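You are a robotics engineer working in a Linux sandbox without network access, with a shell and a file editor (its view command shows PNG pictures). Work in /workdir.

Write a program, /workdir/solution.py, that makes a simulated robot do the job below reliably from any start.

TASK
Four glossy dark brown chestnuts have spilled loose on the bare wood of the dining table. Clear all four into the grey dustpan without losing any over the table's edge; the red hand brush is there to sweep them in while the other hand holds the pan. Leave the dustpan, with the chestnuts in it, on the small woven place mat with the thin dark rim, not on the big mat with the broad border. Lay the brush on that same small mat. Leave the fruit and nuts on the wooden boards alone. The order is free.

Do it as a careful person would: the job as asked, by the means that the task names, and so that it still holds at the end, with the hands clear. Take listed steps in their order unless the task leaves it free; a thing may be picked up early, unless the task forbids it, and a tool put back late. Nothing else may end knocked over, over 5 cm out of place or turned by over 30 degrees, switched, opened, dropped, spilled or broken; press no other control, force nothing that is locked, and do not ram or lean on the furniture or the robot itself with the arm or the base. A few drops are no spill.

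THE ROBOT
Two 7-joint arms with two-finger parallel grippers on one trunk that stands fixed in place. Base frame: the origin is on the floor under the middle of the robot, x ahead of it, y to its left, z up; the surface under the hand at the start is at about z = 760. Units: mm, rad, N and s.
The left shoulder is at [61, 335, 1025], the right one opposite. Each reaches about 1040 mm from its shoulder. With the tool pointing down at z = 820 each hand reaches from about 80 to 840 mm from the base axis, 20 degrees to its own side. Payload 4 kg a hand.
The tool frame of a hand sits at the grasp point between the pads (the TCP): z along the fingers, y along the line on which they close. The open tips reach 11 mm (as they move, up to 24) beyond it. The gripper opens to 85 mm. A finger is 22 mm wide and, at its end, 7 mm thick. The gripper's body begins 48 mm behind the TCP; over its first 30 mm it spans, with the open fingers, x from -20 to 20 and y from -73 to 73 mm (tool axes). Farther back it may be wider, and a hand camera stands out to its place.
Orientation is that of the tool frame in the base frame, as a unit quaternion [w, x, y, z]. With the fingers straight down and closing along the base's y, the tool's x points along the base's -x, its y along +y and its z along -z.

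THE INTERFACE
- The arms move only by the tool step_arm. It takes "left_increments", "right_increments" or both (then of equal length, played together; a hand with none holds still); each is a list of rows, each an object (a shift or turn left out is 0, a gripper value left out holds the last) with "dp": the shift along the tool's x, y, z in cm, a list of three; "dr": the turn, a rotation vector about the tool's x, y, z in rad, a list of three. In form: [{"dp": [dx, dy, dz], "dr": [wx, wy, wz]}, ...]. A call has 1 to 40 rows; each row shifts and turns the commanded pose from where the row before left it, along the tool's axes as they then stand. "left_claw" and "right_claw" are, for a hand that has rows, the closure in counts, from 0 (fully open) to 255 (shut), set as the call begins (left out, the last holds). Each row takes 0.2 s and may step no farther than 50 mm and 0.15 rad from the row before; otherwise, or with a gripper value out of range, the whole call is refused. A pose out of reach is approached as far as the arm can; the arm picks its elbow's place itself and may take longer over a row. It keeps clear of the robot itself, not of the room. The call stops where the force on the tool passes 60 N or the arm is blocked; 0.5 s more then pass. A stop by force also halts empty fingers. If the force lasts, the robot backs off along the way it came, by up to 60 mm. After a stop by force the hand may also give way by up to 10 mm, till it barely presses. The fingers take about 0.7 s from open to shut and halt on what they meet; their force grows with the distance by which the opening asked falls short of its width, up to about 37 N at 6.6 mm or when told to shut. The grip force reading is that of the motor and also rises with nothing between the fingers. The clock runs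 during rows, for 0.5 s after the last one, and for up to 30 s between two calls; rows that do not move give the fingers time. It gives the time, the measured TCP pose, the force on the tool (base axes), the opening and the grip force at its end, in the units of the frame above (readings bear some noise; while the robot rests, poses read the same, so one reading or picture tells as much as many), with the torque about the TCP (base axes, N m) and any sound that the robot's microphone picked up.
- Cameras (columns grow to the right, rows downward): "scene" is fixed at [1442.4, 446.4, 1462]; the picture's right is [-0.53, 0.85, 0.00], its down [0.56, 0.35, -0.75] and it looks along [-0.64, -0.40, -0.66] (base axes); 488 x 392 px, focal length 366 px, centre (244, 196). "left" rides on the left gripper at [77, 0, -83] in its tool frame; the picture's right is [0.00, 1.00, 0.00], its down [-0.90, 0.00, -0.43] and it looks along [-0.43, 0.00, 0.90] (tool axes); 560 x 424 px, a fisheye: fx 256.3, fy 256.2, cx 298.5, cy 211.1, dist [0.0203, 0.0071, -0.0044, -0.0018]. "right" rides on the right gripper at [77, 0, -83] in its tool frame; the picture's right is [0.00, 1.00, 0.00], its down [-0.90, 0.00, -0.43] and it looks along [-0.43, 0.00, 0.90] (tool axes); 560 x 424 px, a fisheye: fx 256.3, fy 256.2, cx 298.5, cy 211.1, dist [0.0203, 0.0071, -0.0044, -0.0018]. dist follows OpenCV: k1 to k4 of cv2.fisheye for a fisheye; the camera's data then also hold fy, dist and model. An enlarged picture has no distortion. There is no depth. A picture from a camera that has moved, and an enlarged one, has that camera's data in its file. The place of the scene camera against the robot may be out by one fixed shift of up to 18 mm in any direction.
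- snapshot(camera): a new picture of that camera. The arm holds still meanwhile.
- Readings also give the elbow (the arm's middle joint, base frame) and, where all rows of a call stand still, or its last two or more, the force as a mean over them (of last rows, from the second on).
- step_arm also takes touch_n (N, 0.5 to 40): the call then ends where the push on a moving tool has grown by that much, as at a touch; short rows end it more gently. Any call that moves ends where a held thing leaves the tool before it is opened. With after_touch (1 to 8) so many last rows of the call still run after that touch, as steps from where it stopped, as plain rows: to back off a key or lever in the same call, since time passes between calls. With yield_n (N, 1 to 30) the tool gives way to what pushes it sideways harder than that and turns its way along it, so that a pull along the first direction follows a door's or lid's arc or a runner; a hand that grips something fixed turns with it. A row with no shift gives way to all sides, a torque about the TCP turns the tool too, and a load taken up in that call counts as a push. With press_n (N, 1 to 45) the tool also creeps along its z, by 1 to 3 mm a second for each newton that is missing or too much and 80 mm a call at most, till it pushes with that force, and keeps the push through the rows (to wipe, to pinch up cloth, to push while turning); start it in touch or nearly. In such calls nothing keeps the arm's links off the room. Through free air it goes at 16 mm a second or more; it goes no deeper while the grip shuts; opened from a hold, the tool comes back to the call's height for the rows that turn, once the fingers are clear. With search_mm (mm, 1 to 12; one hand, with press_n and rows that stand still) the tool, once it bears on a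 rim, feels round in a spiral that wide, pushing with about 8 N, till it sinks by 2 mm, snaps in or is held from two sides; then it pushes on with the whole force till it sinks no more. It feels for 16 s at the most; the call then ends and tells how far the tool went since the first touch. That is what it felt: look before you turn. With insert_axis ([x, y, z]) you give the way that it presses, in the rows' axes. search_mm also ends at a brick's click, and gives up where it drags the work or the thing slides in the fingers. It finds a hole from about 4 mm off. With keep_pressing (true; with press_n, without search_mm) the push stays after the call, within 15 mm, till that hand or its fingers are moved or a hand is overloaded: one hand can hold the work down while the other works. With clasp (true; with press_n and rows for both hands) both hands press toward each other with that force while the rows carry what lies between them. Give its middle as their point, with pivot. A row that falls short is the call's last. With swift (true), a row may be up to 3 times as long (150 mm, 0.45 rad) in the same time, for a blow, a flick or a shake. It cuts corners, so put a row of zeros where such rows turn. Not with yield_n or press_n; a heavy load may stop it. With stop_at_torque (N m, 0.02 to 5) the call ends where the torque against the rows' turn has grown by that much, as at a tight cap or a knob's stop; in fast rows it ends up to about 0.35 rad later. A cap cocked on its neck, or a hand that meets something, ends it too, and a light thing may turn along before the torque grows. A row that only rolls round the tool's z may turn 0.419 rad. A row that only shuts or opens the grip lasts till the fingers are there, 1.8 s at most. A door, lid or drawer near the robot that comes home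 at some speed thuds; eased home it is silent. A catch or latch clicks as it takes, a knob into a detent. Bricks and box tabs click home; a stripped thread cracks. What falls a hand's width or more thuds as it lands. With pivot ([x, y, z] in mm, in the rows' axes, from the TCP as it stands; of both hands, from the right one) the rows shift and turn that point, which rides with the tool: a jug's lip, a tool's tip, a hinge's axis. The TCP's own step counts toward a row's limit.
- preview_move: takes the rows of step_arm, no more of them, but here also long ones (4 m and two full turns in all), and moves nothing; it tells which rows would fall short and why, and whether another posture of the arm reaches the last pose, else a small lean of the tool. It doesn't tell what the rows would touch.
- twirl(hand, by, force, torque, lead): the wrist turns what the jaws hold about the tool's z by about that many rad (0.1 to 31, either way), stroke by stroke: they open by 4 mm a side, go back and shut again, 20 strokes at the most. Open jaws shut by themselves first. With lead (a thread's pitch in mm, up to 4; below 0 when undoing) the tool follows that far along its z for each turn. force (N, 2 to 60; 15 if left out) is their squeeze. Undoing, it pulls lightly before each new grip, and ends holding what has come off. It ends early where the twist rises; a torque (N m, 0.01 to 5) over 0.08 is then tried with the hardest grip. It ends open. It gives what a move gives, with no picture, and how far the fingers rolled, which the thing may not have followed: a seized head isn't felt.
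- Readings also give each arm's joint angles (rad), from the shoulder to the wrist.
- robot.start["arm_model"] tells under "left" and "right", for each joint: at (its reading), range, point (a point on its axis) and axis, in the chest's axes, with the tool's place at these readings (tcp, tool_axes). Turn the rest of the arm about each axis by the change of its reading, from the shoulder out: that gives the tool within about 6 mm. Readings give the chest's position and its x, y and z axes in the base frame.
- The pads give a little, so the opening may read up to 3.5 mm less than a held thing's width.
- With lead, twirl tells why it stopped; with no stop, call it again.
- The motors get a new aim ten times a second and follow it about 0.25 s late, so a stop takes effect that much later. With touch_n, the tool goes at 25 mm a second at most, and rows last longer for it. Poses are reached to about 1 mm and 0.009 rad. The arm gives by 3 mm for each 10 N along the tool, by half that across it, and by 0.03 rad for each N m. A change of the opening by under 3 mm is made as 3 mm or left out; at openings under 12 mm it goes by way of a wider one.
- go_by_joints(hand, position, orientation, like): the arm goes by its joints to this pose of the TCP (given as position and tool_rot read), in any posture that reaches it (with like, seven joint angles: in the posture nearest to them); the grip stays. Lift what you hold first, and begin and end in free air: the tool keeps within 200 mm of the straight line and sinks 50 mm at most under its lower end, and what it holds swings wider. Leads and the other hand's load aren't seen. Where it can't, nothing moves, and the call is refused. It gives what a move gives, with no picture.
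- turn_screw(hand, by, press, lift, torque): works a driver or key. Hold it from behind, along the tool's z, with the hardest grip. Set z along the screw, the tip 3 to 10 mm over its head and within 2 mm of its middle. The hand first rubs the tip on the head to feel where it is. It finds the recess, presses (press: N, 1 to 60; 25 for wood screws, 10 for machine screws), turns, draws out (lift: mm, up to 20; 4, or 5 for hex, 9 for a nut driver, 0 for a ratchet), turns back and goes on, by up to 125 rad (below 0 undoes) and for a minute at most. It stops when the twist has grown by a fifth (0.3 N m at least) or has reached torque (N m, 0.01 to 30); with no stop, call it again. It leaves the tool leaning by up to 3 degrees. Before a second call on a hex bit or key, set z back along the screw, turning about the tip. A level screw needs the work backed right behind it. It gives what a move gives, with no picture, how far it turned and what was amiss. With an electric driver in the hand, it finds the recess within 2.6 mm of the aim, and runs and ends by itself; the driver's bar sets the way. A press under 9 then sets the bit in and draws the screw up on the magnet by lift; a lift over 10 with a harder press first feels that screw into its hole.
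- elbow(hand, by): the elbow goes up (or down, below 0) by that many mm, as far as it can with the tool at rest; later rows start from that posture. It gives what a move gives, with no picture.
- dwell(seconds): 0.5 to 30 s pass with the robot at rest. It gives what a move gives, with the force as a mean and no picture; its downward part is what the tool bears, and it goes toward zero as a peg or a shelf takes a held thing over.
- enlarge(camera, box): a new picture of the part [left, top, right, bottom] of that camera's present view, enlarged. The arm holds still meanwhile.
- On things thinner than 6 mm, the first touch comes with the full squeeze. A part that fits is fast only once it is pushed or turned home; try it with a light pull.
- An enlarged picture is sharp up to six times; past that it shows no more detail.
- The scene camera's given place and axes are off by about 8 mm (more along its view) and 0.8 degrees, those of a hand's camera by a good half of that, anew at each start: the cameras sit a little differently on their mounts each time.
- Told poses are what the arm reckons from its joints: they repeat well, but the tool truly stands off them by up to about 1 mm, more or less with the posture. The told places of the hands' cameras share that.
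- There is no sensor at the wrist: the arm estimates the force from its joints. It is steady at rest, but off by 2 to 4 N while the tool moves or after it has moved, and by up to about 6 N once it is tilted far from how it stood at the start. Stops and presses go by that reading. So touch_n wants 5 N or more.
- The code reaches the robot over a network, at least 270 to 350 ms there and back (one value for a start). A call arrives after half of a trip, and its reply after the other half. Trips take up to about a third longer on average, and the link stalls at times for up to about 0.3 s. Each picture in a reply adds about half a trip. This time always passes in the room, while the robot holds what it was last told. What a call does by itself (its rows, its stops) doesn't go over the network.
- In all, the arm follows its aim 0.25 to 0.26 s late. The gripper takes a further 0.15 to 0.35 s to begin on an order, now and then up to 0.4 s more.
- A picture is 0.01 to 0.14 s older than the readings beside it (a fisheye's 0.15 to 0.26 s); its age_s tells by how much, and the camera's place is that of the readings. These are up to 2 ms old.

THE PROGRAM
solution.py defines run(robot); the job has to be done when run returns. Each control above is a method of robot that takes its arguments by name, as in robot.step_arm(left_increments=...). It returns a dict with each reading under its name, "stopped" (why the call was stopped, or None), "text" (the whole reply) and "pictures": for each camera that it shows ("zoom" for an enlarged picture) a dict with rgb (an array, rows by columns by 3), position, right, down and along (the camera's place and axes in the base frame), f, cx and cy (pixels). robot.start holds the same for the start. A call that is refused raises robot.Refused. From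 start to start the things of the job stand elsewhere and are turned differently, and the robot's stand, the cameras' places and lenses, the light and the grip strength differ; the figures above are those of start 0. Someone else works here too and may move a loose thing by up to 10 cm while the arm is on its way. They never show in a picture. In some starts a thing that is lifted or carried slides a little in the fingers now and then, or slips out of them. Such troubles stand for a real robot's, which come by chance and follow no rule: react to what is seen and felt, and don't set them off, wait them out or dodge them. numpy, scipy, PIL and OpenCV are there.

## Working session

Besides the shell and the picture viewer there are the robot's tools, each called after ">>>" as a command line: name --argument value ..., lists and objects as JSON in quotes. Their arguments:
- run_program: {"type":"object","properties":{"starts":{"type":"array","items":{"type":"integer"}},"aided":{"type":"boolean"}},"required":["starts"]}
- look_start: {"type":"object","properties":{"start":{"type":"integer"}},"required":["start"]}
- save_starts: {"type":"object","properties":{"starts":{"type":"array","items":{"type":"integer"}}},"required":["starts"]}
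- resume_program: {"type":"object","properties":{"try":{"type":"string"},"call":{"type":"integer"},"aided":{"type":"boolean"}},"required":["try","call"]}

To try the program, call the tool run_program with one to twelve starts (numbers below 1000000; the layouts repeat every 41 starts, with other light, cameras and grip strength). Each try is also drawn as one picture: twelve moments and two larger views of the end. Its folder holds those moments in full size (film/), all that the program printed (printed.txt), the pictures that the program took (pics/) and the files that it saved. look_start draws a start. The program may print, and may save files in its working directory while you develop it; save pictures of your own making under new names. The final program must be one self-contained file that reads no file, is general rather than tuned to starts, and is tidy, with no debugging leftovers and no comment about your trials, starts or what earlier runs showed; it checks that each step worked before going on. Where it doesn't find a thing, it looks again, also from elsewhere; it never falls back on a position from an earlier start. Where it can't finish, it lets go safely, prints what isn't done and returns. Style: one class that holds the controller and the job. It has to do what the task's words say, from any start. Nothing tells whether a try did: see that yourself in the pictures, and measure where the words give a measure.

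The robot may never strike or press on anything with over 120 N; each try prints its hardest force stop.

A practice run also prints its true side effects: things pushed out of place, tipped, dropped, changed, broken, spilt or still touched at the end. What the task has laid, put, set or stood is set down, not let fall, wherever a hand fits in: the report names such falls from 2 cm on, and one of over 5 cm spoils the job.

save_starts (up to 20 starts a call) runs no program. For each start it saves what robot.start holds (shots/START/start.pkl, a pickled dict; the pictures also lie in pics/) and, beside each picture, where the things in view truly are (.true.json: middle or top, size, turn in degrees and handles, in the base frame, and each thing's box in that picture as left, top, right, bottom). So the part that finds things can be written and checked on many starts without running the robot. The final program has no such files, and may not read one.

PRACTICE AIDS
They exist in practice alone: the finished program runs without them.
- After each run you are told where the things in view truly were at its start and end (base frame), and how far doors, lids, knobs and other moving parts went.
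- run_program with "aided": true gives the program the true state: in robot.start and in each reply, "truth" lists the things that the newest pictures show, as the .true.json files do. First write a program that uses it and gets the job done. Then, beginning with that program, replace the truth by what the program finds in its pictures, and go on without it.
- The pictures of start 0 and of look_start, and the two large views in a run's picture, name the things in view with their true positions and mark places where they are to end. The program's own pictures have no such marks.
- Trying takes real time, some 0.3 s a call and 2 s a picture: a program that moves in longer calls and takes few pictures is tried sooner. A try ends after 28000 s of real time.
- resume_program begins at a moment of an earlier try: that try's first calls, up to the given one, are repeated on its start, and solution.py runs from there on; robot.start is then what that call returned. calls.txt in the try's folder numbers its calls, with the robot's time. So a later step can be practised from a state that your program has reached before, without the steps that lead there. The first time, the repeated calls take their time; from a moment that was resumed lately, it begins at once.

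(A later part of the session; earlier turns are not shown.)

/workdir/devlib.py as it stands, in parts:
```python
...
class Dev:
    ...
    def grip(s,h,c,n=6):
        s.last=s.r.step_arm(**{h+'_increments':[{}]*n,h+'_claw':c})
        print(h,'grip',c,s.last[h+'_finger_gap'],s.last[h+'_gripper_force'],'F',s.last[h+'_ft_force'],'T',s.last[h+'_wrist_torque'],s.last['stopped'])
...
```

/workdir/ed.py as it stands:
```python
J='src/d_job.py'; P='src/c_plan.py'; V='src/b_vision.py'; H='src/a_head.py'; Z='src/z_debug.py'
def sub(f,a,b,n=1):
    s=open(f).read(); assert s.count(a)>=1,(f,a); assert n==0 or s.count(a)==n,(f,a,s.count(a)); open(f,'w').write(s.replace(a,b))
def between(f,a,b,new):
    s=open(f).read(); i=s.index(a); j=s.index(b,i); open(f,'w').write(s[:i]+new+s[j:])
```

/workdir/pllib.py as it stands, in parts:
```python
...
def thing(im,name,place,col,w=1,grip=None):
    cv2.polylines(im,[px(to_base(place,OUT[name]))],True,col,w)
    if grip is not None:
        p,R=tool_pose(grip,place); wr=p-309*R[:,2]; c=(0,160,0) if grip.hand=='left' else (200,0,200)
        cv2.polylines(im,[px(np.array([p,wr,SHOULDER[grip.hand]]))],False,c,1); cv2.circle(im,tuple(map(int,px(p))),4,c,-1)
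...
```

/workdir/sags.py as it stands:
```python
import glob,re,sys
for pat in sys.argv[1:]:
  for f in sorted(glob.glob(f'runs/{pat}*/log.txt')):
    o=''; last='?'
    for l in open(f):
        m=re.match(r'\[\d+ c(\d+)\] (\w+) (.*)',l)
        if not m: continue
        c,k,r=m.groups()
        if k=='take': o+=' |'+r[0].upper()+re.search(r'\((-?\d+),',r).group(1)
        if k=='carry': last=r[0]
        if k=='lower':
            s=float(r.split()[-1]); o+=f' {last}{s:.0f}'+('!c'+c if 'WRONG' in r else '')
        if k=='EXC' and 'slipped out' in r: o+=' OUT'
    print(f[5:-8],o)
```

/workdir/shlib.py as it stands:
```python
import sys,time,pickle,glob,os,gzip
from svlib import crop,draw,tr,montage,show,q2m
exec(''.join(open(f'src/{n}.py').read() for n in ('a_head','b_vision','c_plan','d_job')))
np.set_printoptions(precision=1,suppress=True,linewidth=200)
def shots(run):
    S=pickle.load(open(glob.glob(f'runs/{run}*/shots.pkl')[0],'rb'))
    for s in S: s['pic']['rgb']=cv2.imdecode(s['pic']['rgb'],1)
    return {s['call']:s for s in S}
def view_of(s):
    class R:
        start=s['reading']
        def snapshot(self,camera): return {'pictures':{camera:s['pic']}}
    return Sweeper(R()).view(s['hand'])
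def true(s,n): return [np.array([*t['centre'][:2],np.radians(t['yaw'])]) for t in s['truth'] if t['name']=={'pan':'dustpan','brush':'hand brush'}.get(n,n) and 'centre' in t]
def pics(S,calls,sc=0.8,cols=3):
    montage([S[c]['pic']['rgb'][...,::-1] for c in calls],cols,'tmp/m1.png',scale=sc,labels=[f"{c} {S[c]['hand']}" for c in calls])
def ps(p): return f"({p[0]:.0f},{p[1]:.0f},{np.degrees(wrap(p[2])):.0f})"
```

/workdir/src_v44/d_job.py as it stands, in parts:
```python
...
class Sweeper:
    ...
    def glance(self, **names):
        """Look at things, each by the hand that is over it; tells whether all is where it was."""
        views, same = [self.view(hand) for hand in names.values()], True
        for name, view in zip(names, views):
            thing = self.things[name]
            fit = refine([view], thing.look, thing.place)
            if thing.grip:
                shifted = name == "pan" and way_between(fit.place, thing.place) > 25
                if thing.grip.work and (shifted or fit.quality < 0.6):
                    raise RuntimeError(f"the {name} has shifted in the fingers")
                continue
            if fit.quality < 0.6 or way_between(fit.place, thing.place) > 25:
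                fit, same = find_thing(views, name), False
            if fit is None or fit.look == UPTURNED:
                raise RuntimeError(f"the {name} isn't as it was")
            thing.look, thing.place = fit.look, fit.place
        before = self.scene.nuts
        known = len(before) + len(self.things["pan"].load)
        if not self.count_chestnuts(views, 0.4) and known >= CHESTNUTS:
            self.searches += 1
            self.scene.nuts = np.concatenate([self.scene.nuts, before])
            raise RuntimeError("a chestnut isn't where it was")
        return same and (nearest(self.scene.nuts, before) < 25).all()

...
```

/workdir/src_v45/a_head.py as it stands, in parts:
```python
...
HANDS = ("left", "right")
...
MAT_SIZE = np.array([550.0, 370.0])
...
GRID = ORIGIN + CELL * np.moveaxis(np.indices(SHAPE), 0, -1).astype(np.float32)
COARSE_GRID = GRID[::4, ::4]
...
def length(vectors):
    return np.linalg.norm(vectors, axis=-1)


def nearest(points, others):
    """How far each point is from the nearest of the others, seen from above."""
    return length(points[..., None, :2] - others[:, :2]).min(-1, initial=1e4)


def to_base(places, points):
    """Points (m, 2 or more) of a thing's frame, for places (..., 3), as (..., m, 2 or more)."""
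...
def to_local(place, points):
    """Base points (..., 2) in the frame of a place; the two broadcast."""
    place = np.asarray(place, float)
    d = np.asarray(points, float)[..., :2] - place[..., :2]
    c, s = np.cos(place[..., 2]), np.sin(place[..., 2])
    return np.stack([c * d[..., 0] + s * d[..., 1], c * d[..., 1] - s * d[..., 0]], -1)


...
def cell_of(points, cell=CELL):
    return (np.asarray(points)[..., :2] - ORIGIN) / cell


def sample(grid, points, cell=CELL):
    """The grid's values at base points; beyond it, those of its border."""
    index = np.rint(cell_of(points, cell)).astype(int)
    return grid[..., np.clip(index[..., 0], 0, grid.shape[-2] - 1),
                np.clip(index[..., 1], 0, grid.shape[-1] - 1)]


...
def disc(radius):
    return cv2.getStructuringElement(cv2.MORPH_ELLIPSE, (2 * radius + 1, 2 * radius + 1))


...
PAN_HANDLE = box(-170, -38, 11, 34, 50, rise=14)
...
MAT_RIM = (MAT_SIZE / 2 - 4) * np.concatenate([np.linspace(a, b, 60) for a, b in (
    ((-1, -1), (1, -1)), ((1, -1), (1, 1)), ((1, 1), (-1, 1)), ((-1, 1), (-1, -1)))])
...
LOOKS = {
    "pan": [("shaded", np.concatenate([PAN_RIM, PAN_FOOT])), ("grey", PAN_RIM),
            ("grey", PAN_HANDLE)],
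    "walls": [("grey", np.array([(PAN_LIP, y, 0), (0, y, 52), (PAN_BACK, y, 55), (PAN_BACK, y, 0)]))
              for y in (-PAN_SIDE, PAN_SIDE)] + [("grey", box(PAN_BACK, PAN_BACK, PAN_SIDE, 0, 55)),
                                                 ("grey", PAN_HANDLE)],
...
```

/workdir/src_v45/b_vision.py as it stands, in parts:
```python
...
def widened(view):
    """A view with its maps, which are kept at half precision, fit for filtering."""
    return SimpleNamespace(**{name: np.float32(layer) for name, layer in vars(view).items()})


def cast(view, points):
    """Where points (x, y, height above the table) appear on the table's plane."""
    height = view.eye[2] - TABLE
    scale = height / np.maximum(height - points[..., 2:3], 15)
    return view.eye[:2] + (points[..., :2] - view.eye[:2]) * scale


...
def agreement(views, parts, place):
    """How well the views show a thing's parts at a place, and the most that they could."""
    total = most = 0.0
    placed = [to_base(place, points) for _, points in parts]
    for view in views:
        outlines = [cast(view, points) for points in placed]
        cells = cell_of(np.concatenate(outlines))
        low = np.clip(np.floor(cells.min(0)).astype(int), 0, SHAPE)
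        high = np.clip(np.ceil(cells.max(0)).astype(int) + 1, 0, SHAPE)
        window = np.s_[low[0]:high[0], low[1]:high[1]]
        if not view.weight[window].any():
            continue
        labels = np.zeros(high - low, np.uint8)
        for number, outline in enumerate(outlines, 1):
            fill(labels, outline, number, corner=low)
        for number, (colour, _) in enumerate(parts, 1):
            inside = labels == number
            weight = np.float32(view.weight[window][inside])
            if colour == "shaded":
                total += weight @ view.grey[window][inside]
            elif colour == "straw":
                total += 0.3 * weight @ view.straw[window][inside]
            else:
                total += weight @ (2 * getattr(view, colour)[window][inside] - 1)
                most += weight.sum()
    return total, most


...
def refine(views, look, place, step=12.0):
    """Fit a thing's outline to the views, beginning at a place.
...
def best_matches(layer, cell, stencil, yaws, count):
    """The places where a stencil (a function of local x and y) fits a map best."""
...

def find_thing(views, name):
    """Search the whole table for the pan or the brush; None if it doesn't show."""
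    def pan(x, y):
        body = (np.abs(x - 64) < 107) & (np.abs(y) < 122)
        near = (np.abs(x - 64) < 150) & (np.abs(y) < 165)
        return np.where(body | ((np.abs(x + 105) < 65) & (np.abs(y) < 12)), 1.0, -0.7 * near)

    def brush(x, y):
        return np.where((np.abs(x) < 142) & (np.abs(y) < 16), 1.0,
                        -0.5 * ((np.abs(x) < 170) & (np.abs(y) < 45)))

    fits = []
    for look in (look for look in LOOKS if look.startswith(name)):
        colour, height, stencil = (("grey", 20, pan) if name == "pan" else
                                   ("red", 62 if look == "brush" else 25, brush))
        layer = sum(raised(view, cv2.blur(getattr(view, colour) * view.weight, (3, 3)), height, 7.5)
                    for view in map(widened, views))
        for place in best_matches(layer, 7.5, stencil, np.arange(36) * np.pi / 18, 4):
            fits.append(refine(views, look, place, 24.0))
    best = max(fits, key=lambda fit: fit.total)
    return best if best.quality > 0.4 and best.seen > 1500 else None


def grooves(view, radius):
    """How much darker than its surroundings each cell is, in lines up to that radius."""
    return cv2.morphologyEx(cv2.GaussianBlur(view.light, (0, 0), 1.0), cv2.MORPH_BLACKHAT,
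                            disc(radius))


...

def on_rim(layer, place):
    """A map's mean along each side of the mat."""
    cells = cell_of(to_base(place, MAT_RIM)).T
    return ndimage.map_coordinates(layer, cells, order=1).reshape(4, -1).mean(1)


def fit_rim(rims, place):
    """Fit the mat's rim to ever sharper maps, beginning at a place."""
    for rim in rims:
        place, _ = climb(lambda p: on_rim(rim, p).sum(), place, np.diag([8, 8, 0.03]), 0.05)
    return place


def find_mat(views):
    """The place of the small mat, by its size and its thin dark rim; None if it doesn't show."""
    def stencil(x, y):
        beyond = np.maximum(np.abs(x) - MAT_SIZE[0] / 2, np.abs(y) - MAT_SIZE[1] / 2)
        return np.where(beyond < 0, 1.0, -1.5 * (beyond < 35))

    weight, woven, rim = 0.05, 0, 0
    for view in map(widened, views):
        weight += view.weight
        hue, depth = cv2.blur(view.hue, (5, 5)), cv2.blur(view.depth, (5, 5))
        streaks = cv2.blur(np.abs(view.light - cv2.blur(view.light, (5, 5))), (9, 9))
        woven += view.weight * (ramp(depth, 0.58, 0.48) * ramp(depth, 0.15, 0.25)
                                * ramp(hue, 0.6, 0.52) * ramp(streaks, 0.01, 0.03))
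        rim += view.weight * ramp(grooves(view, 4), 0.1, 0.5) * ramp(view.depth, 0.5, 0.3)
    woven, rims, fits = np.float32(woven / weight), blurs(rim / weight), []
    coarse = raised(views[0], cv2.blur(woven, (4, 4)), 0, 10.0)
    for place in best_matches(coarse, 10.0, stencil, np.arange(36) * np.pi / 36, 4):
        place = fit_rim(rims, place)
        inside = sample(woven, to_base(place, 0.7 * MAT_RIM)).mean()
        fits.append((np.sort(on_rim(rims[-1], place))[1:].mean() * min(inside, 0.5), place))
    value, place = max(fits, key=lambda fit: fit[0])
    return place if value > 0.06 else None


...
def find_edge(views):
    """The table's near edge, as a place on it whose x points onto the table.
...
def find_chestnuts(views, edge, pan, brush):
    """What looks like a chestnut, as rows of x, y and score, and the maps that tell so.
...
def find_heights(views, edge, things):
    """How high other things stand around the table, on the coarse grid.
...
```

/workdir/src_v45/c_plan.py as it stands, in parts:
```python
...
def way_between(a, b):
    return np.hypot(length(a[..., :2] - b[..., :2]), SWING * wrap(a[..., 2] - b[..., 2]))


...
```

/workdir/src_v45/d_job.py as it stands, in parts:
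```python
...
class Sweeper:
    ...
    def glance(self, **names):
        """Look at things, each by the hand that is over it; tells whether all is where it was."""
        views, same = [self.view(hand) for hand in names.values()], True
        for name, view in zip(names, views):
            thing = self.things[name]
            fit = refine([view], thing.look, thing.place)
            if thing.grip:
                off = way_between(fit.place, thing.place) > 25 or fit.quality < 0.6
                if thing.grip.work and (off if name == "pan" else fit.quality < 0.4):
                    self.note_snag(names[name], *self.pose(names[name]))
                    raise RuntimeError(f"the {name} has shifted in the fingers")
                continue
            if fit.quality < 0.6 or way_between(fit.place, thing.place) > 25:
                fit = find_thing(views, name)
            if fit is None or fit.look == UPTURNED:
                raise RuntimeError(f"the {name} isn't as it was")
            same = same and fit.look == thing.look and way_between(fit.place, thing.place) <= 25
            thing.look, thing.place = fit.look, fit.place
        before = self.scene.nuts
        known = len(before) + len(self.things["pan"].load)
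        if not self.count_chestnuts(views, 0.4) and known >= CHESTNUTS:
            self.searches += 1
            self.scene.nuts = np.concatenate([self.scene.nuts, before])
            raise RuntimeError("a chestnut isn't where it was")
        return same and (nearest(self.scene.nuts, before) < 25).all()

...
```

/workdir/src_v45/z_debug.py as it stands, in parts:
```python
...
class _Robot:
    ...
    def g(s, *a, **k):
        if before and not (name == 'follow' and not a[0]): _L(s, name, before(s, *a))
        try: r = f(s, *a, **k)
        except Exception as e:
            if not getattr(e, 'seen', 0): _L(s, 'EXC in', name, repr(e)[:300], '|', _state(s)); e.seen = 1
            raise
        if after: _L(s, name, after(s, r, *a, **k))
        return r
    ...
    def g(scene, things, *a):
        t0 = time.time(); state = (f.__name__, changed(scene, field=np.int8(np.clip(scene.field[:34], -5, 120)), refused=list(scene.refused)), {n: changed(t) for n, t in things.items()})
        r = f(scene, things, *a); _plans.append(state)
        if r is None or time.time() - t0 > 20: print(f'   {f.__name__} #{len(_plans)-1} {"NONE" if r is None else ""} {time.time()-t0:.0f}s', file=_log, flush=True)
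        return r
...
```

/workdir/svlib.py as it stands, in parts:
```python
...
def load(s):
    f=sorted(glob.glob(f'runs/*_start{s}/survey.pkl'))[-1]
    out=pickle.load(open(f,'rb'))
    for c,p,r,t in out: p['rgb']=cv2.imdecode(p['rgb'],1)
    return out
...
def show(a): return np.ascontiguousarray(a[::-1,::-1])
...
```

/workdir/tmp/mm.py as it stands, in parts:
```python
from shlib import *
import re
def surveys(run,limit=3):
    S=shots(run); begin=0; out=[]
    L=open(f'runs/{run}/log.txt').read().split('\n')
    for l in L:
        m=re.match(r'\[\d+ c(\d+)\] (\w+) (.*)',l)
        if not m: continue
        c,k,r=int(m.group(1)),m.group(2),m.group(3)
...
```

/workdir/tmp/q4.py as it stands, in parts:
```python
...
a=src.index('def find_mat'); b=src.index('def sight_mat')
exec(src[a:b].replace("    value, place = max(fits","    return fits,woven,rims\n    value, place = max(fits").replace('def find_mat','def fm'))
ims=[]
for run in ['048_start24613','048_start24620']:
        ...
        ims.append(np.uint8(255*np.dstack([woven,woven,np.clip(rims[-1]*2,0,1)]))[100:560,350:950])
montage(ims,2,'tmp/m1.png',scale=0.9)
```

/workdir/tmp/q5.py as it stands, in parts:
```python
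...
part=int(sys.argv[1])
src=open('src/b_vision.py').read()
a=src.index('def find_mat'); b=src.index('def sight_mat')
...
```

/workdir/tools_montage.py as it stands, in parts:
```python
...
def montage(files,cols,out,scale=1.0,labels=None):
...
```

```bash
cd /workdir && cat > tmp/q6.py <<'E'
from shlib import *
from types import SimpleNamespace as NS
def stencil(x, y):
    beyond = np.maximum(np.abs(x) - MAT_SIZE[0] / 2, np.abs(y) - MAT_SIZE[1] / 2)
    return np.where(beyond < 0, 1.0, -1.5 * (beyond < 35))
def cands(woven,rims):
    coarse=cv2.blur(woven,(4,4))[::4,::4].copy(); o=[]
    for place in best_matches(coarse,10.0,stencil,np.arange(36)*np.pi/36,4):
        place=fit_rim(rims,place)
        inside=sample(woven,to_base(place,0.7*MAT_RIM)).mean()
        old=np.sort(on_rim(rims[-1],place))[1:].mean()*min(inside,0.5)
        step=np.array([sample(woven,to_base(place,k*MAT_RIM)).reshape(4,-1).mean(1) for k in (0.94,1.15)])
        o.append((old,np.sort(step[0]-step[1]),place))
    return o
rows=[]
for p in (0,1):
    for run,c,mat,w,r2,r1,r0 in pickle.load(open(f'tmp/mats{p}.pkl','rb')):
        w=np.float32(w)/255; R=[np.float32(x) for x in (r0,r1,r2)]
        C=cands(w,R); best=max(C,key=lambda x:x[0])
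        k=np.float32((np.abs(to_local(mat,GRID))>MAT_SIZE/2+40).any(-1))
        F=max(cands(w*k,[x*k for x in R]),key=lambda x:x[0])
        others=[x for x in C if length(x[2][:2]-best[2][:2])>25]
        O=max(others,key=lambda x:x[0]) if others else F
        rows.append((best[0],f"{run} {c} {best[0]:.3f} {(100*best[1]).round()} d{length(best[2][:2]-mat[:2]):.0f} | other {O[0]:.3f} {(100*O[1]).round()} | false {F[0]:.3f} {(100*F[1]).round()} {ps(F[2])}",F[0]))
for r in sorted(rows)[:22]: print(r[1])
print()
for r in sorted(rows,key=lambda r:-r[2])[:10]: print(r[1])
E
python3 - < tmp/q6.py
```

```text
048_start24613 401 0.052 [51. 73. 82. 83.] d2 | other 0.028 [-4.  0. 60. 66.] | false 0.003 [-0.  0.  0. 47.] (1058,1158,90)
048_start24613 19 0.073 [48. 69. 89. 96.] d1 | other 0.046 [ 1.  8. 65. 66.] | false 0.003 [-0.  0.  1. 44.] (1062,1158,89)
040_start12322 317 0.082 [77. 80. 88. 94.] d0 | other 0.053 [-2. -0. 55. 96.] | false 0.007 [ 2.  7.  9. 27.] (403,-1034,131)
048_start24607 331 0.082 [63. 81. 86. 93.] d0 | other 0.036 [-1.  0. 65. 71.] | false 0.004 [ 0.  0.  1. 45.] (1050,1111,90)
047_start20518 269 0.086 [70. 82. 86. 88.] d0 | other 0.037 [ 0.  1.  1. 72.] | false 0.005 [ 0.  1.  7. 41.] (1071,1112,92)
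042_start16422 377 0.088 [76. 83. 88. 92.] d0 | other 0.053 [-1. -1. 65. 68.] | false 0.009 [-1.  8. 18. 20.] (390,-1034,-38)
040_start12316 194 0.088 [66. 80. 81. 82.] d0 | other 0.035 [-2. -0. 62. 75.] | false 0.006 [ 0.  0. 26. 34.] (1071,1114,89)
042_start16418 255 0.092 [49. 71. 74. 85.] d0 | other 0.034 [-1.  0. 53. 63.] | false 0.004 [-2.  1. 12. 32.] (920,1118,90)
048_start24631 252 0.093 [60. 85. 89. 98.] d1 | other 0.054 [-3. -1. 68. 87.] | false 0.004 [ 0.  3.  9. 15.] (872,1037,-1)
047_start20538 291 0.093 [76. 77. 88. 90.] d1 | other 0.058 [-0.  0. 66. 74.] | false 0.005 [ 0.  2. 15. 50.] (1053,1114,89)
040_start12313 163 0.093 [46. 81. 87. 88.] d1 | other 0.042 [-2.  0. 61. 75.] | false 0.003 [0. 4. 6. 8.] (1154,1073,180)
047_start20501 232 0.097 [82. 84. 87. 89.] d0 | other 0.046 [-4. -0. 62. 83.] | false 0.004 [ 0.  0.  4. 19.] (1086,1155,95)
042_start16405 152 0.097 [81. 86. 89. 96.] d1 | other 0.050 [-2. -0. 68. 87.] | false 0.007 [-1.  0. 18. 43.] (1064,1110,88)
046_start20538 438 0.099 [68. 71. 75. 89.] d0 | other 0.032 [ 0.  2. 51. 87.] | false 0.003 [ 0.  3.  7. 43.] (958,1112,90)
047_start20519 356 0.099 [58. 73. 80. 91.] d0 | other 0.047 [-34.   0.  64.  80.] | false 0.004 [-2.  2.  4.  5.] (130,-1088,82)
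040_start12324 434 0.101 [68. 69. 76. 90.] d0 | other 0.055 [-1. -1. 65. 68.] | false 0.008 [-5.  2.  6.  9.] (338,1056,46)
040_start12315 167 0.102 [57. 81. 83. 95.] d0 | other 0.052 [-1. -0. 68. 77.] | false 0.003 [ 0.  3.  3. 11.] (876,1037,-2)
048_start24620 216 0.103 [71. 79. 89. 97.] d0 | other 0.049 [-2. -1. 69. 86.] | false 0.003 [ 0.  2.  5. 45.] (974,1113,88)
048_start24607 19 0.104 [53. 85. 88. 95.] d0 | other 0.063 [ 4.  8. 67. 79.] | false 0.005 [ 0.  1.  1. 52.] (1051,1111,90)
047_start20518 19 0.105 [60. 78. 81. 91.] d0 | other 0.058 [-0.  7. 68. 73.] | false 0.004 [ 0.  0.  0. 26.] (1069,1112,92)
048_start24640 307 0.107 [64. 76. 77. 82.] d1 | other 0.047 [-1.  0. 56. 76.] | false 0.005 [0. 0. 2. 5.] (1050,1159,93)
048_start24620 19 0.107 [61. 83. 90. 97.] d0 | other 0.073 [ 1. 11. 66. 91.] | false 0.004 [ 0.  2.  5. 41.] (972,1114,88)

042_start16422 27 0.149 [59. 66. 86. 89.] d2 | other 0.101 [ 0. 12. 61. 95.] | false 0.012 [ 2.  8. 15. 19.] (394,-1033,-41)
046_start16419 1224 0.166 [84. 90. 91. 95.] d0 | other 0.092 [-45.   0.  81.  84.] | false 0.010 [-1.  0.  1. 12.] (244,-1114,90)
042_start16419 497 0.146 [50. 87. 94. 98.] d1 | other 0.095 [-6.  3. 68. 90.] | false 0.010 [-2. -0.  2. 12.] (244,-1112,88)
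040_start12324 25 0.113 [68. 88. 89. 95.] d1 | other 0.075 [ 8.  8. 69. 82.] | false 0.010 [-4.  2.  8. 12.] (335,1062,49)
040_start12319 351 0.153 [76. 86. 90. 91.] d1 | other 0.037 [-2.  0.  4. 70.] | false 0.009 [-2. -0.  1. 10.] (251,-1115,91)
042_start16422 377 0.088 [76. 83. 88. 92.] d0 | other 0.053 [-1. -1. 65. 68.] | false 0.009 [-1.  8. 18. 20.] (390,-1034,-38)
040_start12317 26 0.154 [87. 87. 93. 94.] d0 | other 0.092 [-3.  8. 65. 86.] | false 0.009 [-11.   3.  10.  14.] (214,-1141,171)
047_start20522 585 0.148 [87. 93. 93. 96.] d2 | other 0.035 [ 0.  2.  2. 65.] | false 0.009 [-5. 12. 12. 21.] (378,-1034,-36)
040_start12317 567 0.143 [77. 78. 87. 88.] d1 | other 0.068 [-1.  1. 65. 69.] | false 0.008 [-9.  4.  8. 13.] (208,-1121,177)
047_start20522 26 0.174 [65. 89. 91. 94.] d1 | other 0.008 [-4.  7. 13. 21.] | false 0.008 [-4.  7. 13. 21.] (377,-1034,-36)
```

```bash
cd /workdir && cat > tmp/x.py <<'E'
from ed import *
sub(V,'''        inside = sample(woven, to_base(place, 0.7 * MAT_RIM)).mean()
        fits.append((np.sort(on_rim(rims[-1], place))[1:].mean() * min(inside, 0.5), place))
    value, place = max(fits, key=lambda fit: fit[0])
    return place if value > 0.06 else None
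''','''        steps = np.sort(on_rim(woven, place, 0.94) - on_rim(woven, place, 1.15))
        fits.append((np.sort(on_rim(rims[-1], place))[1:].mean() * steps[1], place))
    value, place = max(fits, key=lambda fit: fit[0])
    return place if value > 0.03 else None
''')
sub(V,'''def on_rim(layer, place):
    """A map's mean along each side of the mat."""
    cells = cell_of(to_base(place, MAT_RIM)).T
''','''def on_rim(layer, place, scale=1.0):
    """A map's mean along each side of the mat, or of an outline scaled from it."""
    cells = cell_of(to_base(place, scale * MAT_RIM)).T
''')
E
python3 - < tmp/x.py; cat > tmp/q7.py <<'E'
from shlib import *
def stencil(x, y):
    beyond = np.maximum(np.abs(x) - MAT_SIZE[0] / 2, np.abs(y) - MAT_SIZE[1] / 2)
    return np.where(beyond < 0, 1.0, -1.5 * (beyond < 35))
def cands(woven,rims):
    coarse=cv2.blur(woven,(4,4))[::4,::4].copy(); o=[]
    for place in best_matches(coarse,10.0,stencil,np.arange(36)*np.pi/36,4):
        place=fit_rim(rims,place)
        steps = np.sort(on_rim(woven, place, 0.94) - on_rim(woven, place, 1.15))
        o.append((np.sort(on_rim(rims[-1], place))[1:].mean() * steps[1], place))
    return o
rows=[]
for p in (0,1):
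    for run,c,mat,w,r2,r1,r0 in pickle.load(open(f'tmp/mats{p}.pkl','rb')):
        w=np.float32(w)/255; R=[np.float32(x) for x in (r0,r1,r2)]
        C=cands(w,R); best=max(C,key=lambda x:x[0])
        k=np.float32((np.abs(to_local(mat,GRID))>MAT_SIZE/2+40).any(-1))
        F=max(cands(w*k,[x*k for x in R]),key=lambda x:x[0])
        O=max([x[0] for x in C if length(x[1][:2]-best[1][:2])>25],default=0)
        rows.append((best[0],O/best[0],F[0],length(best[1][:2]-mat[:2])))
rows=np.array(rows); print(len(rows),'true min %.3f'%rows[:,0].min(),'runner-up ratio max %.2f'%rows[:,1].max(),'false max %.4f'%rows[:,2].max(),'dist max',np.sort(rows[:,3])[-3:])
E
python3 - < tmp/q7.py; python3 sags.py 048; grep -hE "EXC|MAT|PREVIEW|NONE|STOP" runs/048*/log.txt | cut -c1-200
```

```text
80 true min 0.093 runner-up ratio max 0.12 false max 0.0107 dist max [1.6 1.8 2.5]
048_start20537  |P20 p0 |P-85 p0 |B30 b1 |B-54 b-0 b-0 p0 b-0 |P-85 p10!c174 p10 |P-85 p3 |B-49 p3 b2 |B-54 b-1 b0 p3
048_start24604  |B30 b0 |P45 p2 |P-85 p1 |B-49 b-1 b-1 p1 b-0 b-1 p1 b0
048_start24607  |B-49 b0 |P-85 p8!c51 p9 |P-85 p1 |B-49 b1 p1 p14!c143 p1 p13 |P-85 p0 |B-49 b0 p1 b1 p0 b2
048_start24613  |B-46 b0 |P-42 p-1 |P-85 p4 |B-49 b1 b1 p1 p3 b2
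048_start24620  |B-49 b-0 |P-42 p-0 |P-85 p1 |B-49 b2 b1 p2 b2 p2 b2
048_start24626  |B30 b0 |B-49 b0 |P20 p0 |P-85 p0 |B-49 p1 b0 b0 p-0 b1 p0 b1
048_start24631  |B30 b0 |P45 p-1 |P-85 p24!c84 p24 |P-85 p-1 |B-49 b-0 b-0 p-1 p-2 b0
048_start24640  |B-49 b1 |P45 p-1 |P-85 p-0 |B-49 b-1 p0 b-0 b-1 p0 p6 b-0 p5 b15!c215 b8 |B-49 b1
   PREVIEW left hand would fall short: row 7, 8, 9, 10, 11, 12, 13, 14, 15, 16, 17, 18 (row 7: joint 7 at its end (1 is at the shoulder); short by 10.0 mm and 0.052 rad; another posture of the arm rea
[280 c128] EXC in carry RuntimeError("the left arm can't take the brush that way") | pan(639,-455,75) brush(642,-221,-15) nuts (578,-198) (558,-120) load (44,9) (83,1)
[392 c174] EXC in follow RuntimeError('the pan has slid in the fingers or is on something') | pan(550,-448,60) brush(724,-196,-29) nuts (575,-198) (560,-118) (572,-409) load (90,2) (47,9)
[123 c51] EXC in follow RuntimeError('the pan has slid in the fingers or is on something') | pan(699,-124,-61) brush(623,-446,0) nuts (525,-155) (652,-392) (545,-282) (820,-450) (721,-163) load 
[315 c143] EXC in follow RuntimeError('the pan has slid in the fingers or is on something') | pan(650,100,-90) brush(761,-466,15) nuts (545,-288) (515,-165) (650,55) load (78,-4) (69,-35)
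[464 c226] EXC in survey RuntimeError("can't find the mat") | pan(860,259,-1) brush(609,281,75) nuts  load (67,-31) (42,24) (69,39) (34,-33)
[526 c261] EXC in survey RuntimeError("can't find the mat") | pan(860,259,-1) brush(609,281,75) nuts  load (67,-31) (42,24) (69,39) (34,-33)
[587 c296] EXC in survey RuntimeError("can't find the mat") | pan(860,259,-1) brush(609,281,75) nuts  load (67,-31) (42,24) (69,39) (34,-33)
[650 c331] EXC in survey RuntimeError("can't find the mat") | pan(860,259,-1) brush(609,281,75) nuts  load (67,-31) (42,24) (69,39) (34,-33)
[711 c366] EXC in survey RuntimeError("can't find the mat") | pan(860,259,-1) brush(609,281,75) nuts  load (67,-31) (42,24) (69,39) (34,-33)
[774 c401] EXC in survey RuntimeError("can't find the mat") | pan(860,259,-1) brush(609,281,75) nuts  load (67,-31) (42,24) (69,39) (34,-33)
   MAT False 7 31 25 25 25
   MAT False 7 31 25 26 25
[190 c84] EXC in follow RuntimeError('the pan has slid in the fingers or is on something') | pan(743,170,-90) brush(551,-150,-60) nuts (625,-115) (692,-95) (735,-182) (705,-242) (743,125) load 
[469 c215] EXC in follow RuntimeError('the brush has slid in the fingers or is on something') | pan(850,257,15) brush(620,266,75) nuts (627,290) load (54,-47) (24,-5) (76,-12) (56,5)
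```

```bash
cd /workdir && cat > stress.py <<'E'
exec(open('tmp/mm.py').read())
part=int(sys.argv[1]); rng=np.random.default_rng(0)
AUG={'base':lambda x:x,
 'blur':lambda x:cv2.GaussianBlur(x,(0,0),0.9),
 'dark':lambda x:x*0.78+rng.normal(0,2.5,x.shape),
 'bright':lambda x:x*1.25,
 'warm':lambda x:x*[1.06,1,0.92],
 'cool':lambda x:x*[0.94,1,1.08],
 'green':lambda x:x*[1,1.05,1],
 'pink':lambda x:x*[1,0.95,1]}
runs=sorted(d[5:] for p in sys.argv[2:] for d in glob.glob(f'runs/{p}*') if os.path.exists(d+'/shots.pkl'))
for run in runs[part::2]:
    c,shs,mat=surveys(run,2)[0]
    for name,f in AUG.items():
        V=[view_of({**s,'pic':{**s['pic'],'rgb':np.uint8(np.clip(f(np.float32(s['pic']['rgb'])),0,255))}}) for s in shs]
        m=find_mat(V); E=find_edge(V); P=find_thing(V,'pan'); B=find_thing(V,'brush')
        if m is None or P is None or B is None: print(run,name,'MISSING',m is None,P is None,B is None,flush=True); continue
        found=find_chestnuts(V,E,P.place,B)[0]
        if name=='base': m0,E0,P0,B0,N0=m,E,P,B,found[:4,:2]
        t=nearest(found,N0)<15
        known=[('pan',P.place),(B.look,B.place),('mat',m)]+[('chestnut',(*n,0)) for n in N0]
        Hh=find_heights(V,E,known); zone=(to_local(E0,COARSE_GRID)[...,0]>10)&(length(COARSE_GRID)<1000)
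        if name=='base': H0=Hh; free=zone&(cv2.dilate(H0,disc(4))==0)
        print(run,name,f"mat {length(m[:2]-m0[:2]):.0f} edge {way_between(E,E0):.0f} pan {P.quality:.2f} {way_between(P.place,P0.place):.0f} brush {B.quality:.2f} {way_between(B.place,B0.place):.0f} {int(B.look!=B0.look)} nuts {t.sum()} {found[t,2].min(initial=9):.2f} {found[~t,2].max(initial=0):.2f} extra {(Hh[free]>0).sum()} lost {((H0>40)&zone&(cv2.dilate(Hh,disc(2))==0)).sum()}",flush=True)
E
for p in 0 1; do OMP_NUM_THREADS=1 nohup python3 - $p 046 047 048 < stress.py > tmp/st$p.txt 2>&1 & done; wait; cat tmp/st0.txt | head -30
```

```text
046_start16419 base mat 0 edge 0 pan 0.88 0 brush 0.74 0 0 nuts 4 0.75 0.48 extra 0 lost 0
046_start16419 blur mat 0 edge 0 pan 0.86 2 brush 0.70 0 0 nuts 4 0.72 0.49 extra 0 lost 0
046_start16419 dark mat 0 edge 0 pan 0.88 0 brush 0.72 2 0 nuts 4 0.69 0.44 extra 0 lost 0
046_start16419 bright mat 0 edge 0 pan 0.88 0 brush 0.75 2 0 nuts 4 0.74 0.49 extra 2 lost 0
046_start16419 warm mat 0 edge 2 pan 0.78 4 brush 0.64 1 0 nuts 4 0.63 0.46 extra 0 lost 3
046_start16419 cool mat 1 edge 0 pan 0.91 2 brush 0.76 0 0 nuts 4 0.78 0.46 extra 0 lost 0
046_start16419 green mat 0 edge 0 pan 0.85 2 brush 0.71 0 0 nuts 4 0.72 0.49 extra 2 lost 0
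046_start16419 pink mat 1 edge 0 pan 0.90 2 brush 0.75 3 0 nuts 4 0.79 0.47 extra 0 lost 0
046_start20503 base mat 0 edge 0 pan 0.83 0 brush 0.85 0 0 nuts 4 0.74 0.32 extra 0 lost 0
046_start20503 blur mat 3 edge 0 pan 0.82 0 brush 0.83 0 0 nuts 4 0.72 0.35 extra 0 lost 0
046_start20503 dark mat 2 edge 0 pan 0.83 0 brush 0.85 0 0 nuts 4 0.72 0.28 extra 0 lost 0
046_start20503 bright mat 0 edge 0 pan 0.82 0 brush 0.85 1 0 nuts 4 0.74 0.39 extra 0 lost 0
046_start20503 warm mat 3 edge 0 pan 0.71 1 brush 0.78 0 0 nuts 4 0.68 0.28 extra 0 lost 0
046_start20503 cool mat 2 edge 0 pan 0.87 1 brush 0.88 0 0 nuts 4 0.72 0.39 extra 0 lost 0
046_start20503 green mat 0 edge 0 pan 0.78 0 brush 0.82 0 0 nuts 4 0.73 0.33 extra 0 lost 0
046_start20503 pink mat 2 edge 0 pan 0.86 1 brush 0.88 0 0 nuts 4 0.74 0.41 extra 0 lost 1
046_start20517 base mat 0 edge 0 pan 0.86 0 brush 0.87 0 0 nuts 4 0.72 0.49 extra 0 lost 0
046_start20517 blur mat 0 edge 0 pan 0.84 0 brush 0.86 0 0 nuts 4 0.71 0.53 extra 0 lost 0
046_start20517 dark mat 0 edge 0 pan 0.85 0 brush 0.86 0 0 nuts 4 0.68 0.46 extra 0 lost 0
046_start20517 bright mat 0 edge 0 pan 0.85 0 brush 0.88 0 0 nuts 4 0.72 0.49 extra 0 lost 0
046_start20517 warm mat 0 edge 2 pan 0.76 2 brush 0.80 2 0 nuts 4 0.66 0.53 extra 0 lost 8
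046_start20517 cool mat 0 edge 0 pan 0.89 0 brush 0.90 2 0 nuts 4 0.62 0.47 extra 2 lost 0
046_start20517 green mat 0 edge 0 pan 0.82 0 brush 0.85 2 0 nuts 4 0.71 0.49 extra 0 lost 0
046_start20517 pink mat 0 edge 0 pan 0.88 0 brush 0.90 2 0 nuts 4 0.66 0.44 extra 2 lost 0
046_start20533 base mat 0 edge 0 pan 0.84 0 brush 0.84 0 0 nuts 4 0.81 0.40 extra 0 lost 0
046_start20533 blur mat 0 edge 0 pan 0.82 0 brush 0.81 0 0 nuts 4 0.80 0.43 extra 0 lost 0
046_start20533 dark mat 0 edge 0 pan 0.83 0 brush 0.83 0 0 nuts 4 0.78 0.33 extra 0 lost 0
046_start20533 bright mat 0 edge 0 pan 0.79 7 brush 0.84 2 0 nuts 4 0.81 0.40 extra 0 lost 0
046_start20533 warm mat 0 edge 2 pan 0.55 1 brush 0.75 1 0 nuts 4 0.72 0.34 extra 0 lost 0
046_start20533 cool mat 0 edge 0 pan 0.89 2 brush 0.87 0 0 nuts 4 0.80 0.43 extra 0 lost 0
```

```bash
cd /workdir && cat > tmp/sr.py <<'E'
import numpy as np,re,collections
D=collections.defaultdict(list)
for p in (0,1):
    for l in open(f'tmp/st{p}.txt'):
        w=l.split()
        if 'MISSING' in l or len(w)<20: print(l.strip()); continue
        D[w[1]].append([float(w[i]) for i in (3,5,7,8,10,11,12,14,15,16,18,20)]+[float(w[15])-float(w[16])])
print('        n  mat edge panQ pand brQ brd look nuts nutmin false extra lost gap')
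for k,v in D.items():
    v=np.array(v); f=[max,max,min,max,min,max,sum,min,min,max,max,max,min]
    print(f'{k:7}',len(v),' '.join(f'{g(v[:,i]):5.2f}' for i,g in enumerate(f)))
E
python3 tmp/sr.py
```

```text
        n  mat edge panQ pand brQ brd look nuts nutmin false extra lost gap
base    24  0.00  0.00  0.80  0.00  0.73  0.00  0.00  4.00  0.68  0.59  0.00  0.00  0.22
blur    24  6.00  2.00  0.79  2.00  0.70  2.00  0.00  4.00  0.65  0.59  0.00  0.00  0.18
dark    24  2.00  3.00  0.80  2.00  0.72  4.00  0.00  4.00  0.63  0.51  0.00  5.00  0.22
bright  24  0.00  2.00  0.79  7.00  0.73  4.00  0.00  4.00  0.71  0.58  2.00  0.00  0.23
warm    24  7.00  3.00  0.55 425.00  0.64  4.00  0.00  4.00  0.58  0.55 14.00 13.00  0.13
cool    24  2.00  5.00  0.85  6.00  0.76  4.00  0.00  4.00  0.62  0.62  3.00  2.00  0.15
green   24  7.00  3.00  0.72  4.00  0.70  4.00  0.00  4.00  0.65  0.57  2.00  9.00  0.22
pink    24  2.00  3.00  0.85  6.00  0.75  4.00  0.00  4.00  0.66  0.62  3.00  5.00  0.20
```

```bash
cd /workdir && grep warm tmp/st?.txt | awk '$8<0.72' | cut -c1-170; ls shots | wc -l; cat > tmp/q8.py <<'E'
from shlib import *
rows=[]
for d in sorted(glob.glob('runs/04[0-8]_*')):
    if not os.path.exists(d+'/shots.pkl'): continue
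    S=shots(d[5:]); L=open(d+'/log.txt').read()
    import re
    m=re.search(r'c(\d+)\] survey pan\((-?\d+),(-?\d+),(-?\d+)\)',L)
    if not m: continue
    c=int(m.group(1)); P=np.array([float(x) for x in m.groups()[1:]])*[1,1,np.pi/180]
    for hand in HANDS:
        dep=[];fing=[];wood=[]
        for k,s in S.items():
            if k>c or s['hand']!=hand: continue
            v=widened(view_of(s)); pts=cast(v,to_base(P,[(x,y,5) for x in range(20,120,10) for y in range(-70,71,10)]))
            w=sample(v.weight,pts)>0.15
            dep+=list(sample(v.depth,pts)[w])
            rgb=np.float32(s['pic']['rgb']); fing.append(rgb[395:420,270:330].reshape(-1,3).mean(0))
            wood.append(np.median(v.depth[(v.weight>0.5)&(v.hue>.3)&(v.hue<.5)]) if ((v.weight>0.5)&(v.hue>.3)&(v.hue<.5)).sum()>500 else np.nan)
        f=np.median(fing,0)
        if len(dep)>50: rows.append((np.median(dep),np.nanmedian(wood),f[0]/f[1],f[2]/f[1],f[1]))
rows=np.array(rows); np.set_printoptions(precision=3)
print(len(rows)); print(np.percentile(rows,[0,5,25,50,75,95,100],axis=0)); print(np.corrcoef(rows.T))
E
python3 - < tmp/q8.py
```

```text
tmp/st0.txt:046_start20503 warm mat 3 edge 0 pan 0.71 1 brush 0.78 0 0 nuts 4 0.68 0.28 extra 0 lost 0
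tmp/st0.txt:046_start20533 warm mat 0 edge 2 pan 0.55 1 brush 0.75 1 0 nuts 4 0.72 0.34 extra 0 lost 0
tmp/st0.txt:047_start20501 warm mat 0 edge 0 pan 0.70 2 brush 0.74 2 0 nuts 4 0.67 0.45 extra 0 lost 0
tmp/st0.txt:047_start20518 warm mat 1 edge 0 pan 0.65 425 brush 0.74 0 0 nuts 4 0.68 0.39 extra 0 lost 0
tmp/st0.txt:047_start20522 warm mat 1 edge 0 pan 0.63 424 brush 0.82 1 0 nuts 4 0.66 0.44 extra 0 lost 0
tmp/st0.txt:047_start20537 warm mat 0 edge 3 pan 0.66 2 brush 0.73 0 0 nuts 4 0.63 0.31 extra 0 lost 0
tmp/st0.txt:048_start20537 warm mat 0 edge 2 pan 0.65 3 brush 0.72 1 0 nuts 4 0.65 0.32 extra 0 lost 0
tmp/st1.txt:048_start24604 warm mat 0 edge 0 pan 0.60 2 brush 0.76 0 0 nuts 4 0.70 0.35 extra 0 lost 0
tmp/st1.txt:048_start24613 warm mat 7 edge 0 pan 0.70 2 brush 0.72 1 0 nuts 4 0.58 0.38 extra 0 lost 0
tmp/st1.txt:048_start24640 warm mat 0 edge 0 pan 0.64 3 brush 0.80 0 0 nuts 4 0.68 0.36 extra 0 lost 0
44
76
[[-0.126  0.5    0.929  0.851 30.763]
 [-0.09   0.55   0.941  0.887 39.342]
 [-0.076  0.572  0.97   0.928 44.758]
 [-0.058  0.605  0.984  0.947 48.411]
 [-0.034  0.624  1.007  0.963 53.392]
 [-0.016  0.643  1.083  0.981 58.164]
 [ 0.029  0.654  1.205  1.018 65.566]]
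[[ 1.     0.284  0.485 -0.717  0.11 ]
 [ 0.284  1.     0.09  -0.14   0.193]
 [ 0.485  0.09   1.    -0.623 -0.117]
 [-0.717 -0.14  -0.623  1.     0.017]
 [ 0.11   0.193 -0.117  0.017  1.   ]]
```

```bash
cd /workdir && cat > tmp/q9.py <<'E'
exec(open('tmp/mm.py').read())
src=open('src/b_vision.py').read()
a=src.index('def find_thing'); b=src.index('def grooves')
exec(src[a:b].replace("    best = max(fits","    return fits\n    best = max(fits").replace('def find_thing','def ft'))
ims=[]
for run in ('047_start20518','047_start20522'):
    c,shs,mat=surveys(run,2)[0]
    for f in ([1,1,1],[1.06,1,0.92]):
        V=[view_of({**s,'pic':{**s['pic'],'rgb':np.uint8(np.clip(np.float32(s['pic']['rgb'])*f,0,255))}}) for s in shs]
        F=ft(V,'pan'); print(run,f,[(ps(x.place),int(x.total),round(float(x.quality),2)) for x in F])
        if f[0]==1: P=max(F,key=lambda x:x.total).place
        v=widened(max(V,key=lambda v:agreement([v],LOOKS['pan'],P)[1])); m=cell_of(P).astype(int)
        im=np.uint8(255*np.dstack([v.grey,v.grey,v.weight]))
        ims.append(cv2.resize(im[max(m[0]-110,0):m[0]+110,m[1]-110:m[1]+110],(440,440)))
montage(ims,4,'tmp/m1.png',scale=0.7)
E
python3 - < tmp/q9.py
```

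```text
047_start20518 [1, 1, 1] [('(991,-250,-179)', 28462, 0.84), ('(879,-249,0)', 24685, 0.9), ('(941,-303,92)', 24238, 0.79), ('(940,-195,-90)', 23201, 0.77)]
047_start20518 [1.06, 1, 0.92] [('(992,-249,-178)', 18075, 0.53), ('(864,-249,0)', 18142, 0.65), ('(945,-303,92)', 15372, 0.5), ('(939,-192,-88)', 15652, 0.52)]
047_start20522 [1, 1, 1] [('(800,705,-144)', 25442, 0.8), ('(711,638,35)', 22624, 0.86), ('(705,700,-42)', 21122, 0.74), ('(794,631,127)', 21402, 0.73)]
047_start20522 [1.06, 1, 0.92] [('(804,705,-143)', 16592, 0.52), ('(703,632,37)', 16612, 0.63), ('(704,697,-40)', 14249, 0.51), ('(776,616,115)', 14234, 0.49)]
```

View /workdir/tmp/m1.png

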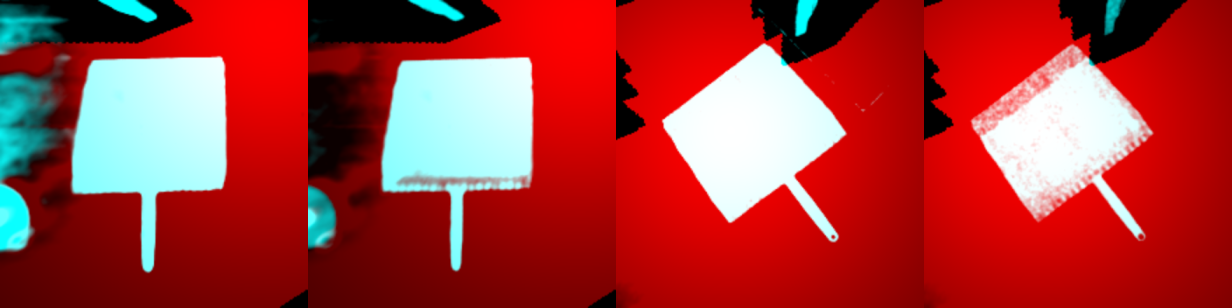

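```bash
cd /workdir && cat > tmp/x.py <<'E'
from ed import *
sub(V,'''    best = max(fits, key=lambda fit: fit.total)
''','''    telling = [("grey", PAN_HANDLE)] if name == "pan" else []
    best = max(fits, key=lambda fit: fit.total + 2 * agreement(views, telling, fit.place)[0])
''')
sub(V,'''    for view in views:
        outlines = [cast(view, points) for points in placed]
''','''    for view in views if parts else ():
        outlines = [cast(view, points) for points in placed]
''')
E
python3 - < tmp/x.py; cat > tmp/q.py <<'E'
from shlib import *
import re
part=int(sys.argv[1]); out=[]
for r in sorted(glob.glob('runs/04[2-8]_start*'))[part::2]:
    try: S=shots(os.path.basename(r))
    except Exception as e: continue
    G=set()
    for m in re.finditer(r'c(\d+)\] (glance|EXC in glance)',open(r+'/log.txt').read()): G|={int(m.group(1)),int(m.group(1))-1}
    for c,s in S.items():
        if c not in G: continue
        for n,b in s['things'].items():
            held=bool(b.grip and b.grip.hand==s['hand'])
            p=np.array(s['reading'][s['hand']+'_position'])
            if held and not b.grip.work: continue
            if not held and (b.grip or length(p[:2]-b.place[:2])>200 or any(t.grip and t.grip.hand==s['hand'] for t in s['things'].values())): continue
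            f=refine([view_of(s)],b.look,b.place)
            out.append((n,held,float(f.quality),float(way_between(f.place,b.place)),os.path.basename(r),c))
pickle.dump(out,open(f'tmp/gq{part}.pkl','wb'))
E
for p in 0 1; do OMP_NUM_THREADS=1 timeout 570 python3 - $p < tmp/q.py & done; wait; python3 -c "
import pickle,numpy as np
o=sum((pickle.load(open(f'tmp/gq{p}.pkl','rb')) for p in (0,1)),[])
for n in ('pan','brush'):
  for h in (True,False):
    x=[r for r in o if r[0]==n and r[1]==h]
    print(n,h,len(x),'Q',[f'{r[2]:.2f} {r[4][-9:]}:{r[5]}' for r in sorted(x,key=lambda r:r[2])[:7]])
    print('     D',[f'{r[3]:.0f} {r[4][-9:]}:{r[5]}' for r in sorted(x,key=lambda r:-r[3])[:7]])
"
```

```text
pan True 451 Q ['0.64 tart20522:538', '0.68 tart20501:173', '0.69 tart20537:277', '0.73 tart20533:385', '0.74 tart16419:1182', '0.75 tart20538:381', '0.76 tart16422:346']
     D ['16 tart20501:164', '16 tart20501:173', '15 tart20522:87', '15 tart20522:81', '15 tart20522:95', '14 tart20522:189', '14 tart20522:139']
pan False 131 Q ['0.66 tart20522:534', '0.72 tart20533:398', '0.73 tart20522:354', '0.74 tart20533:433', '0.75 tart20522:289', '0.76 tart16422:342', '0.79 tart20537:207']
     D ['20 tart20522:77', '20 tart20533:75', '17 tart24620:66', '17 tart20503:331', '14 tart16422:115', '14 tart24640:41', '14 tart20518:97']
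brush True 478 Q ['0.70 tart20537:174', '0.73 tart16419:1147', '0.75 tart20503:48', '0.78 tart20503:366', '0.80 tart20517:221', '0.81 tart20522:474', '0.81 tart24607:261']
     D ['65 tart20522:310', '39 tart20522:327', '35 tart24640:268', '34 tart20522:388', '30 tart20537:127', '30 tart16437:113', '29 tart24631:168']
brush False 147 Q ['0.68 tart20522:284', '0.73 tart20533:433', '0.82 tart24607:24', '0.82 tart24631:24', '0.82 tart24607:200', '0.82 tart20522:470', '0.83 tart16402:24']
     D ['30 tart24613:66', '19 tart20522:306', '18 tart20517:141', '16 tart16422:250', '15 tart20522:323', '15 tart20533:93', '15 tart20517:451']
```

```bash
cd /workdir && cat > tmp/x.py <<'E'
from ed import *
sub(V,'''    telling = [("grey", PAN_HANDLE)] if name == "pan" else []
    best = max(fits, key=lambda fit: fit.total + 2 * agreement(views, telling, fit.place)[0])
''','''    if name == "pan":
        for fit in fits:
            fit.total += 2 * agreement(views, [("grey", PAN_HANDLE)], fit.place)[0]
    best = max(fits, key=lambda fit: fit.total)
''')
sub(V,'''    """Search the whole table for the pan or the brush; None if it doesn't show."""
''','''    """Search the whole table for the pan or the brush; None if it doesn't show.

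    The pan's handle counts extra, as little else tells its front from its back.
    """
''')
sub(V,"for view in views if parts else ():","for view in views:")
sub(J,'''                off = way_between(fit.place, thing.place) > 25 or fit.quality < 0.6
                if thing.grip.work and (off if name == "pan" else fit.quality < 0.4):
''','''                shifted = name == "pan" and way_between(fit.place, thing.place) > 25
                if thing.grip.work and (shifted or fit.quality < 0.4):
''')
E
python3 - < tmp/x.py; for p in 0 1; do OMP_NUM_THREADS=1 timeout 570 python3 - $p 047 048_start2461 < stress.py > tmp/st$p.txt 2>&1 & done; wait; python3 tmp/sr.py
```

```text
        n  mat edge panQ pand brQ brd look nuts nutmin false extra lost gap
base    9  0.00  0.00  0.80  0.00  0.74  0.00  0.00  4.00  0.68  0.59  0.00  0.00  0.22
blur    9  6.00  2.00  0.79  1.00  0.70  1.00  0.00  4.00  0.65  0.59  0.00  0.00  0.20
dark    9  0.00  2.00  0.79  2.00  0.73  0.00  0.00  4.00  0.65  0.52  0.00  8.00  0.26
bright  9  0.00  2.00  0.80  1.00  0.76  4.00  0.00  4.00  0.71  0.58  0.00  0.00  0.23
warm    9  7.00  3.00  0.52  4.00  0.66  2.00  0.00  4.00  0.58  0.55 14.00 13.00  0.19
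cool    9  1.00  5.00  0.85  6.00  0.77  4.00  0.00  4.00  0.69  0.62  3.00  1.00  0.18
green   9  7.00  3.00  0.72  1.00  0.71  1.00  0.00  4.00  0.65  0.57  0.00  9.00  0.23
pink    9  1.00  2.00  0.85  5.00  0.77  4.00  0.00  4.00  0.71  0.62  3.00  3.00  0.20
```

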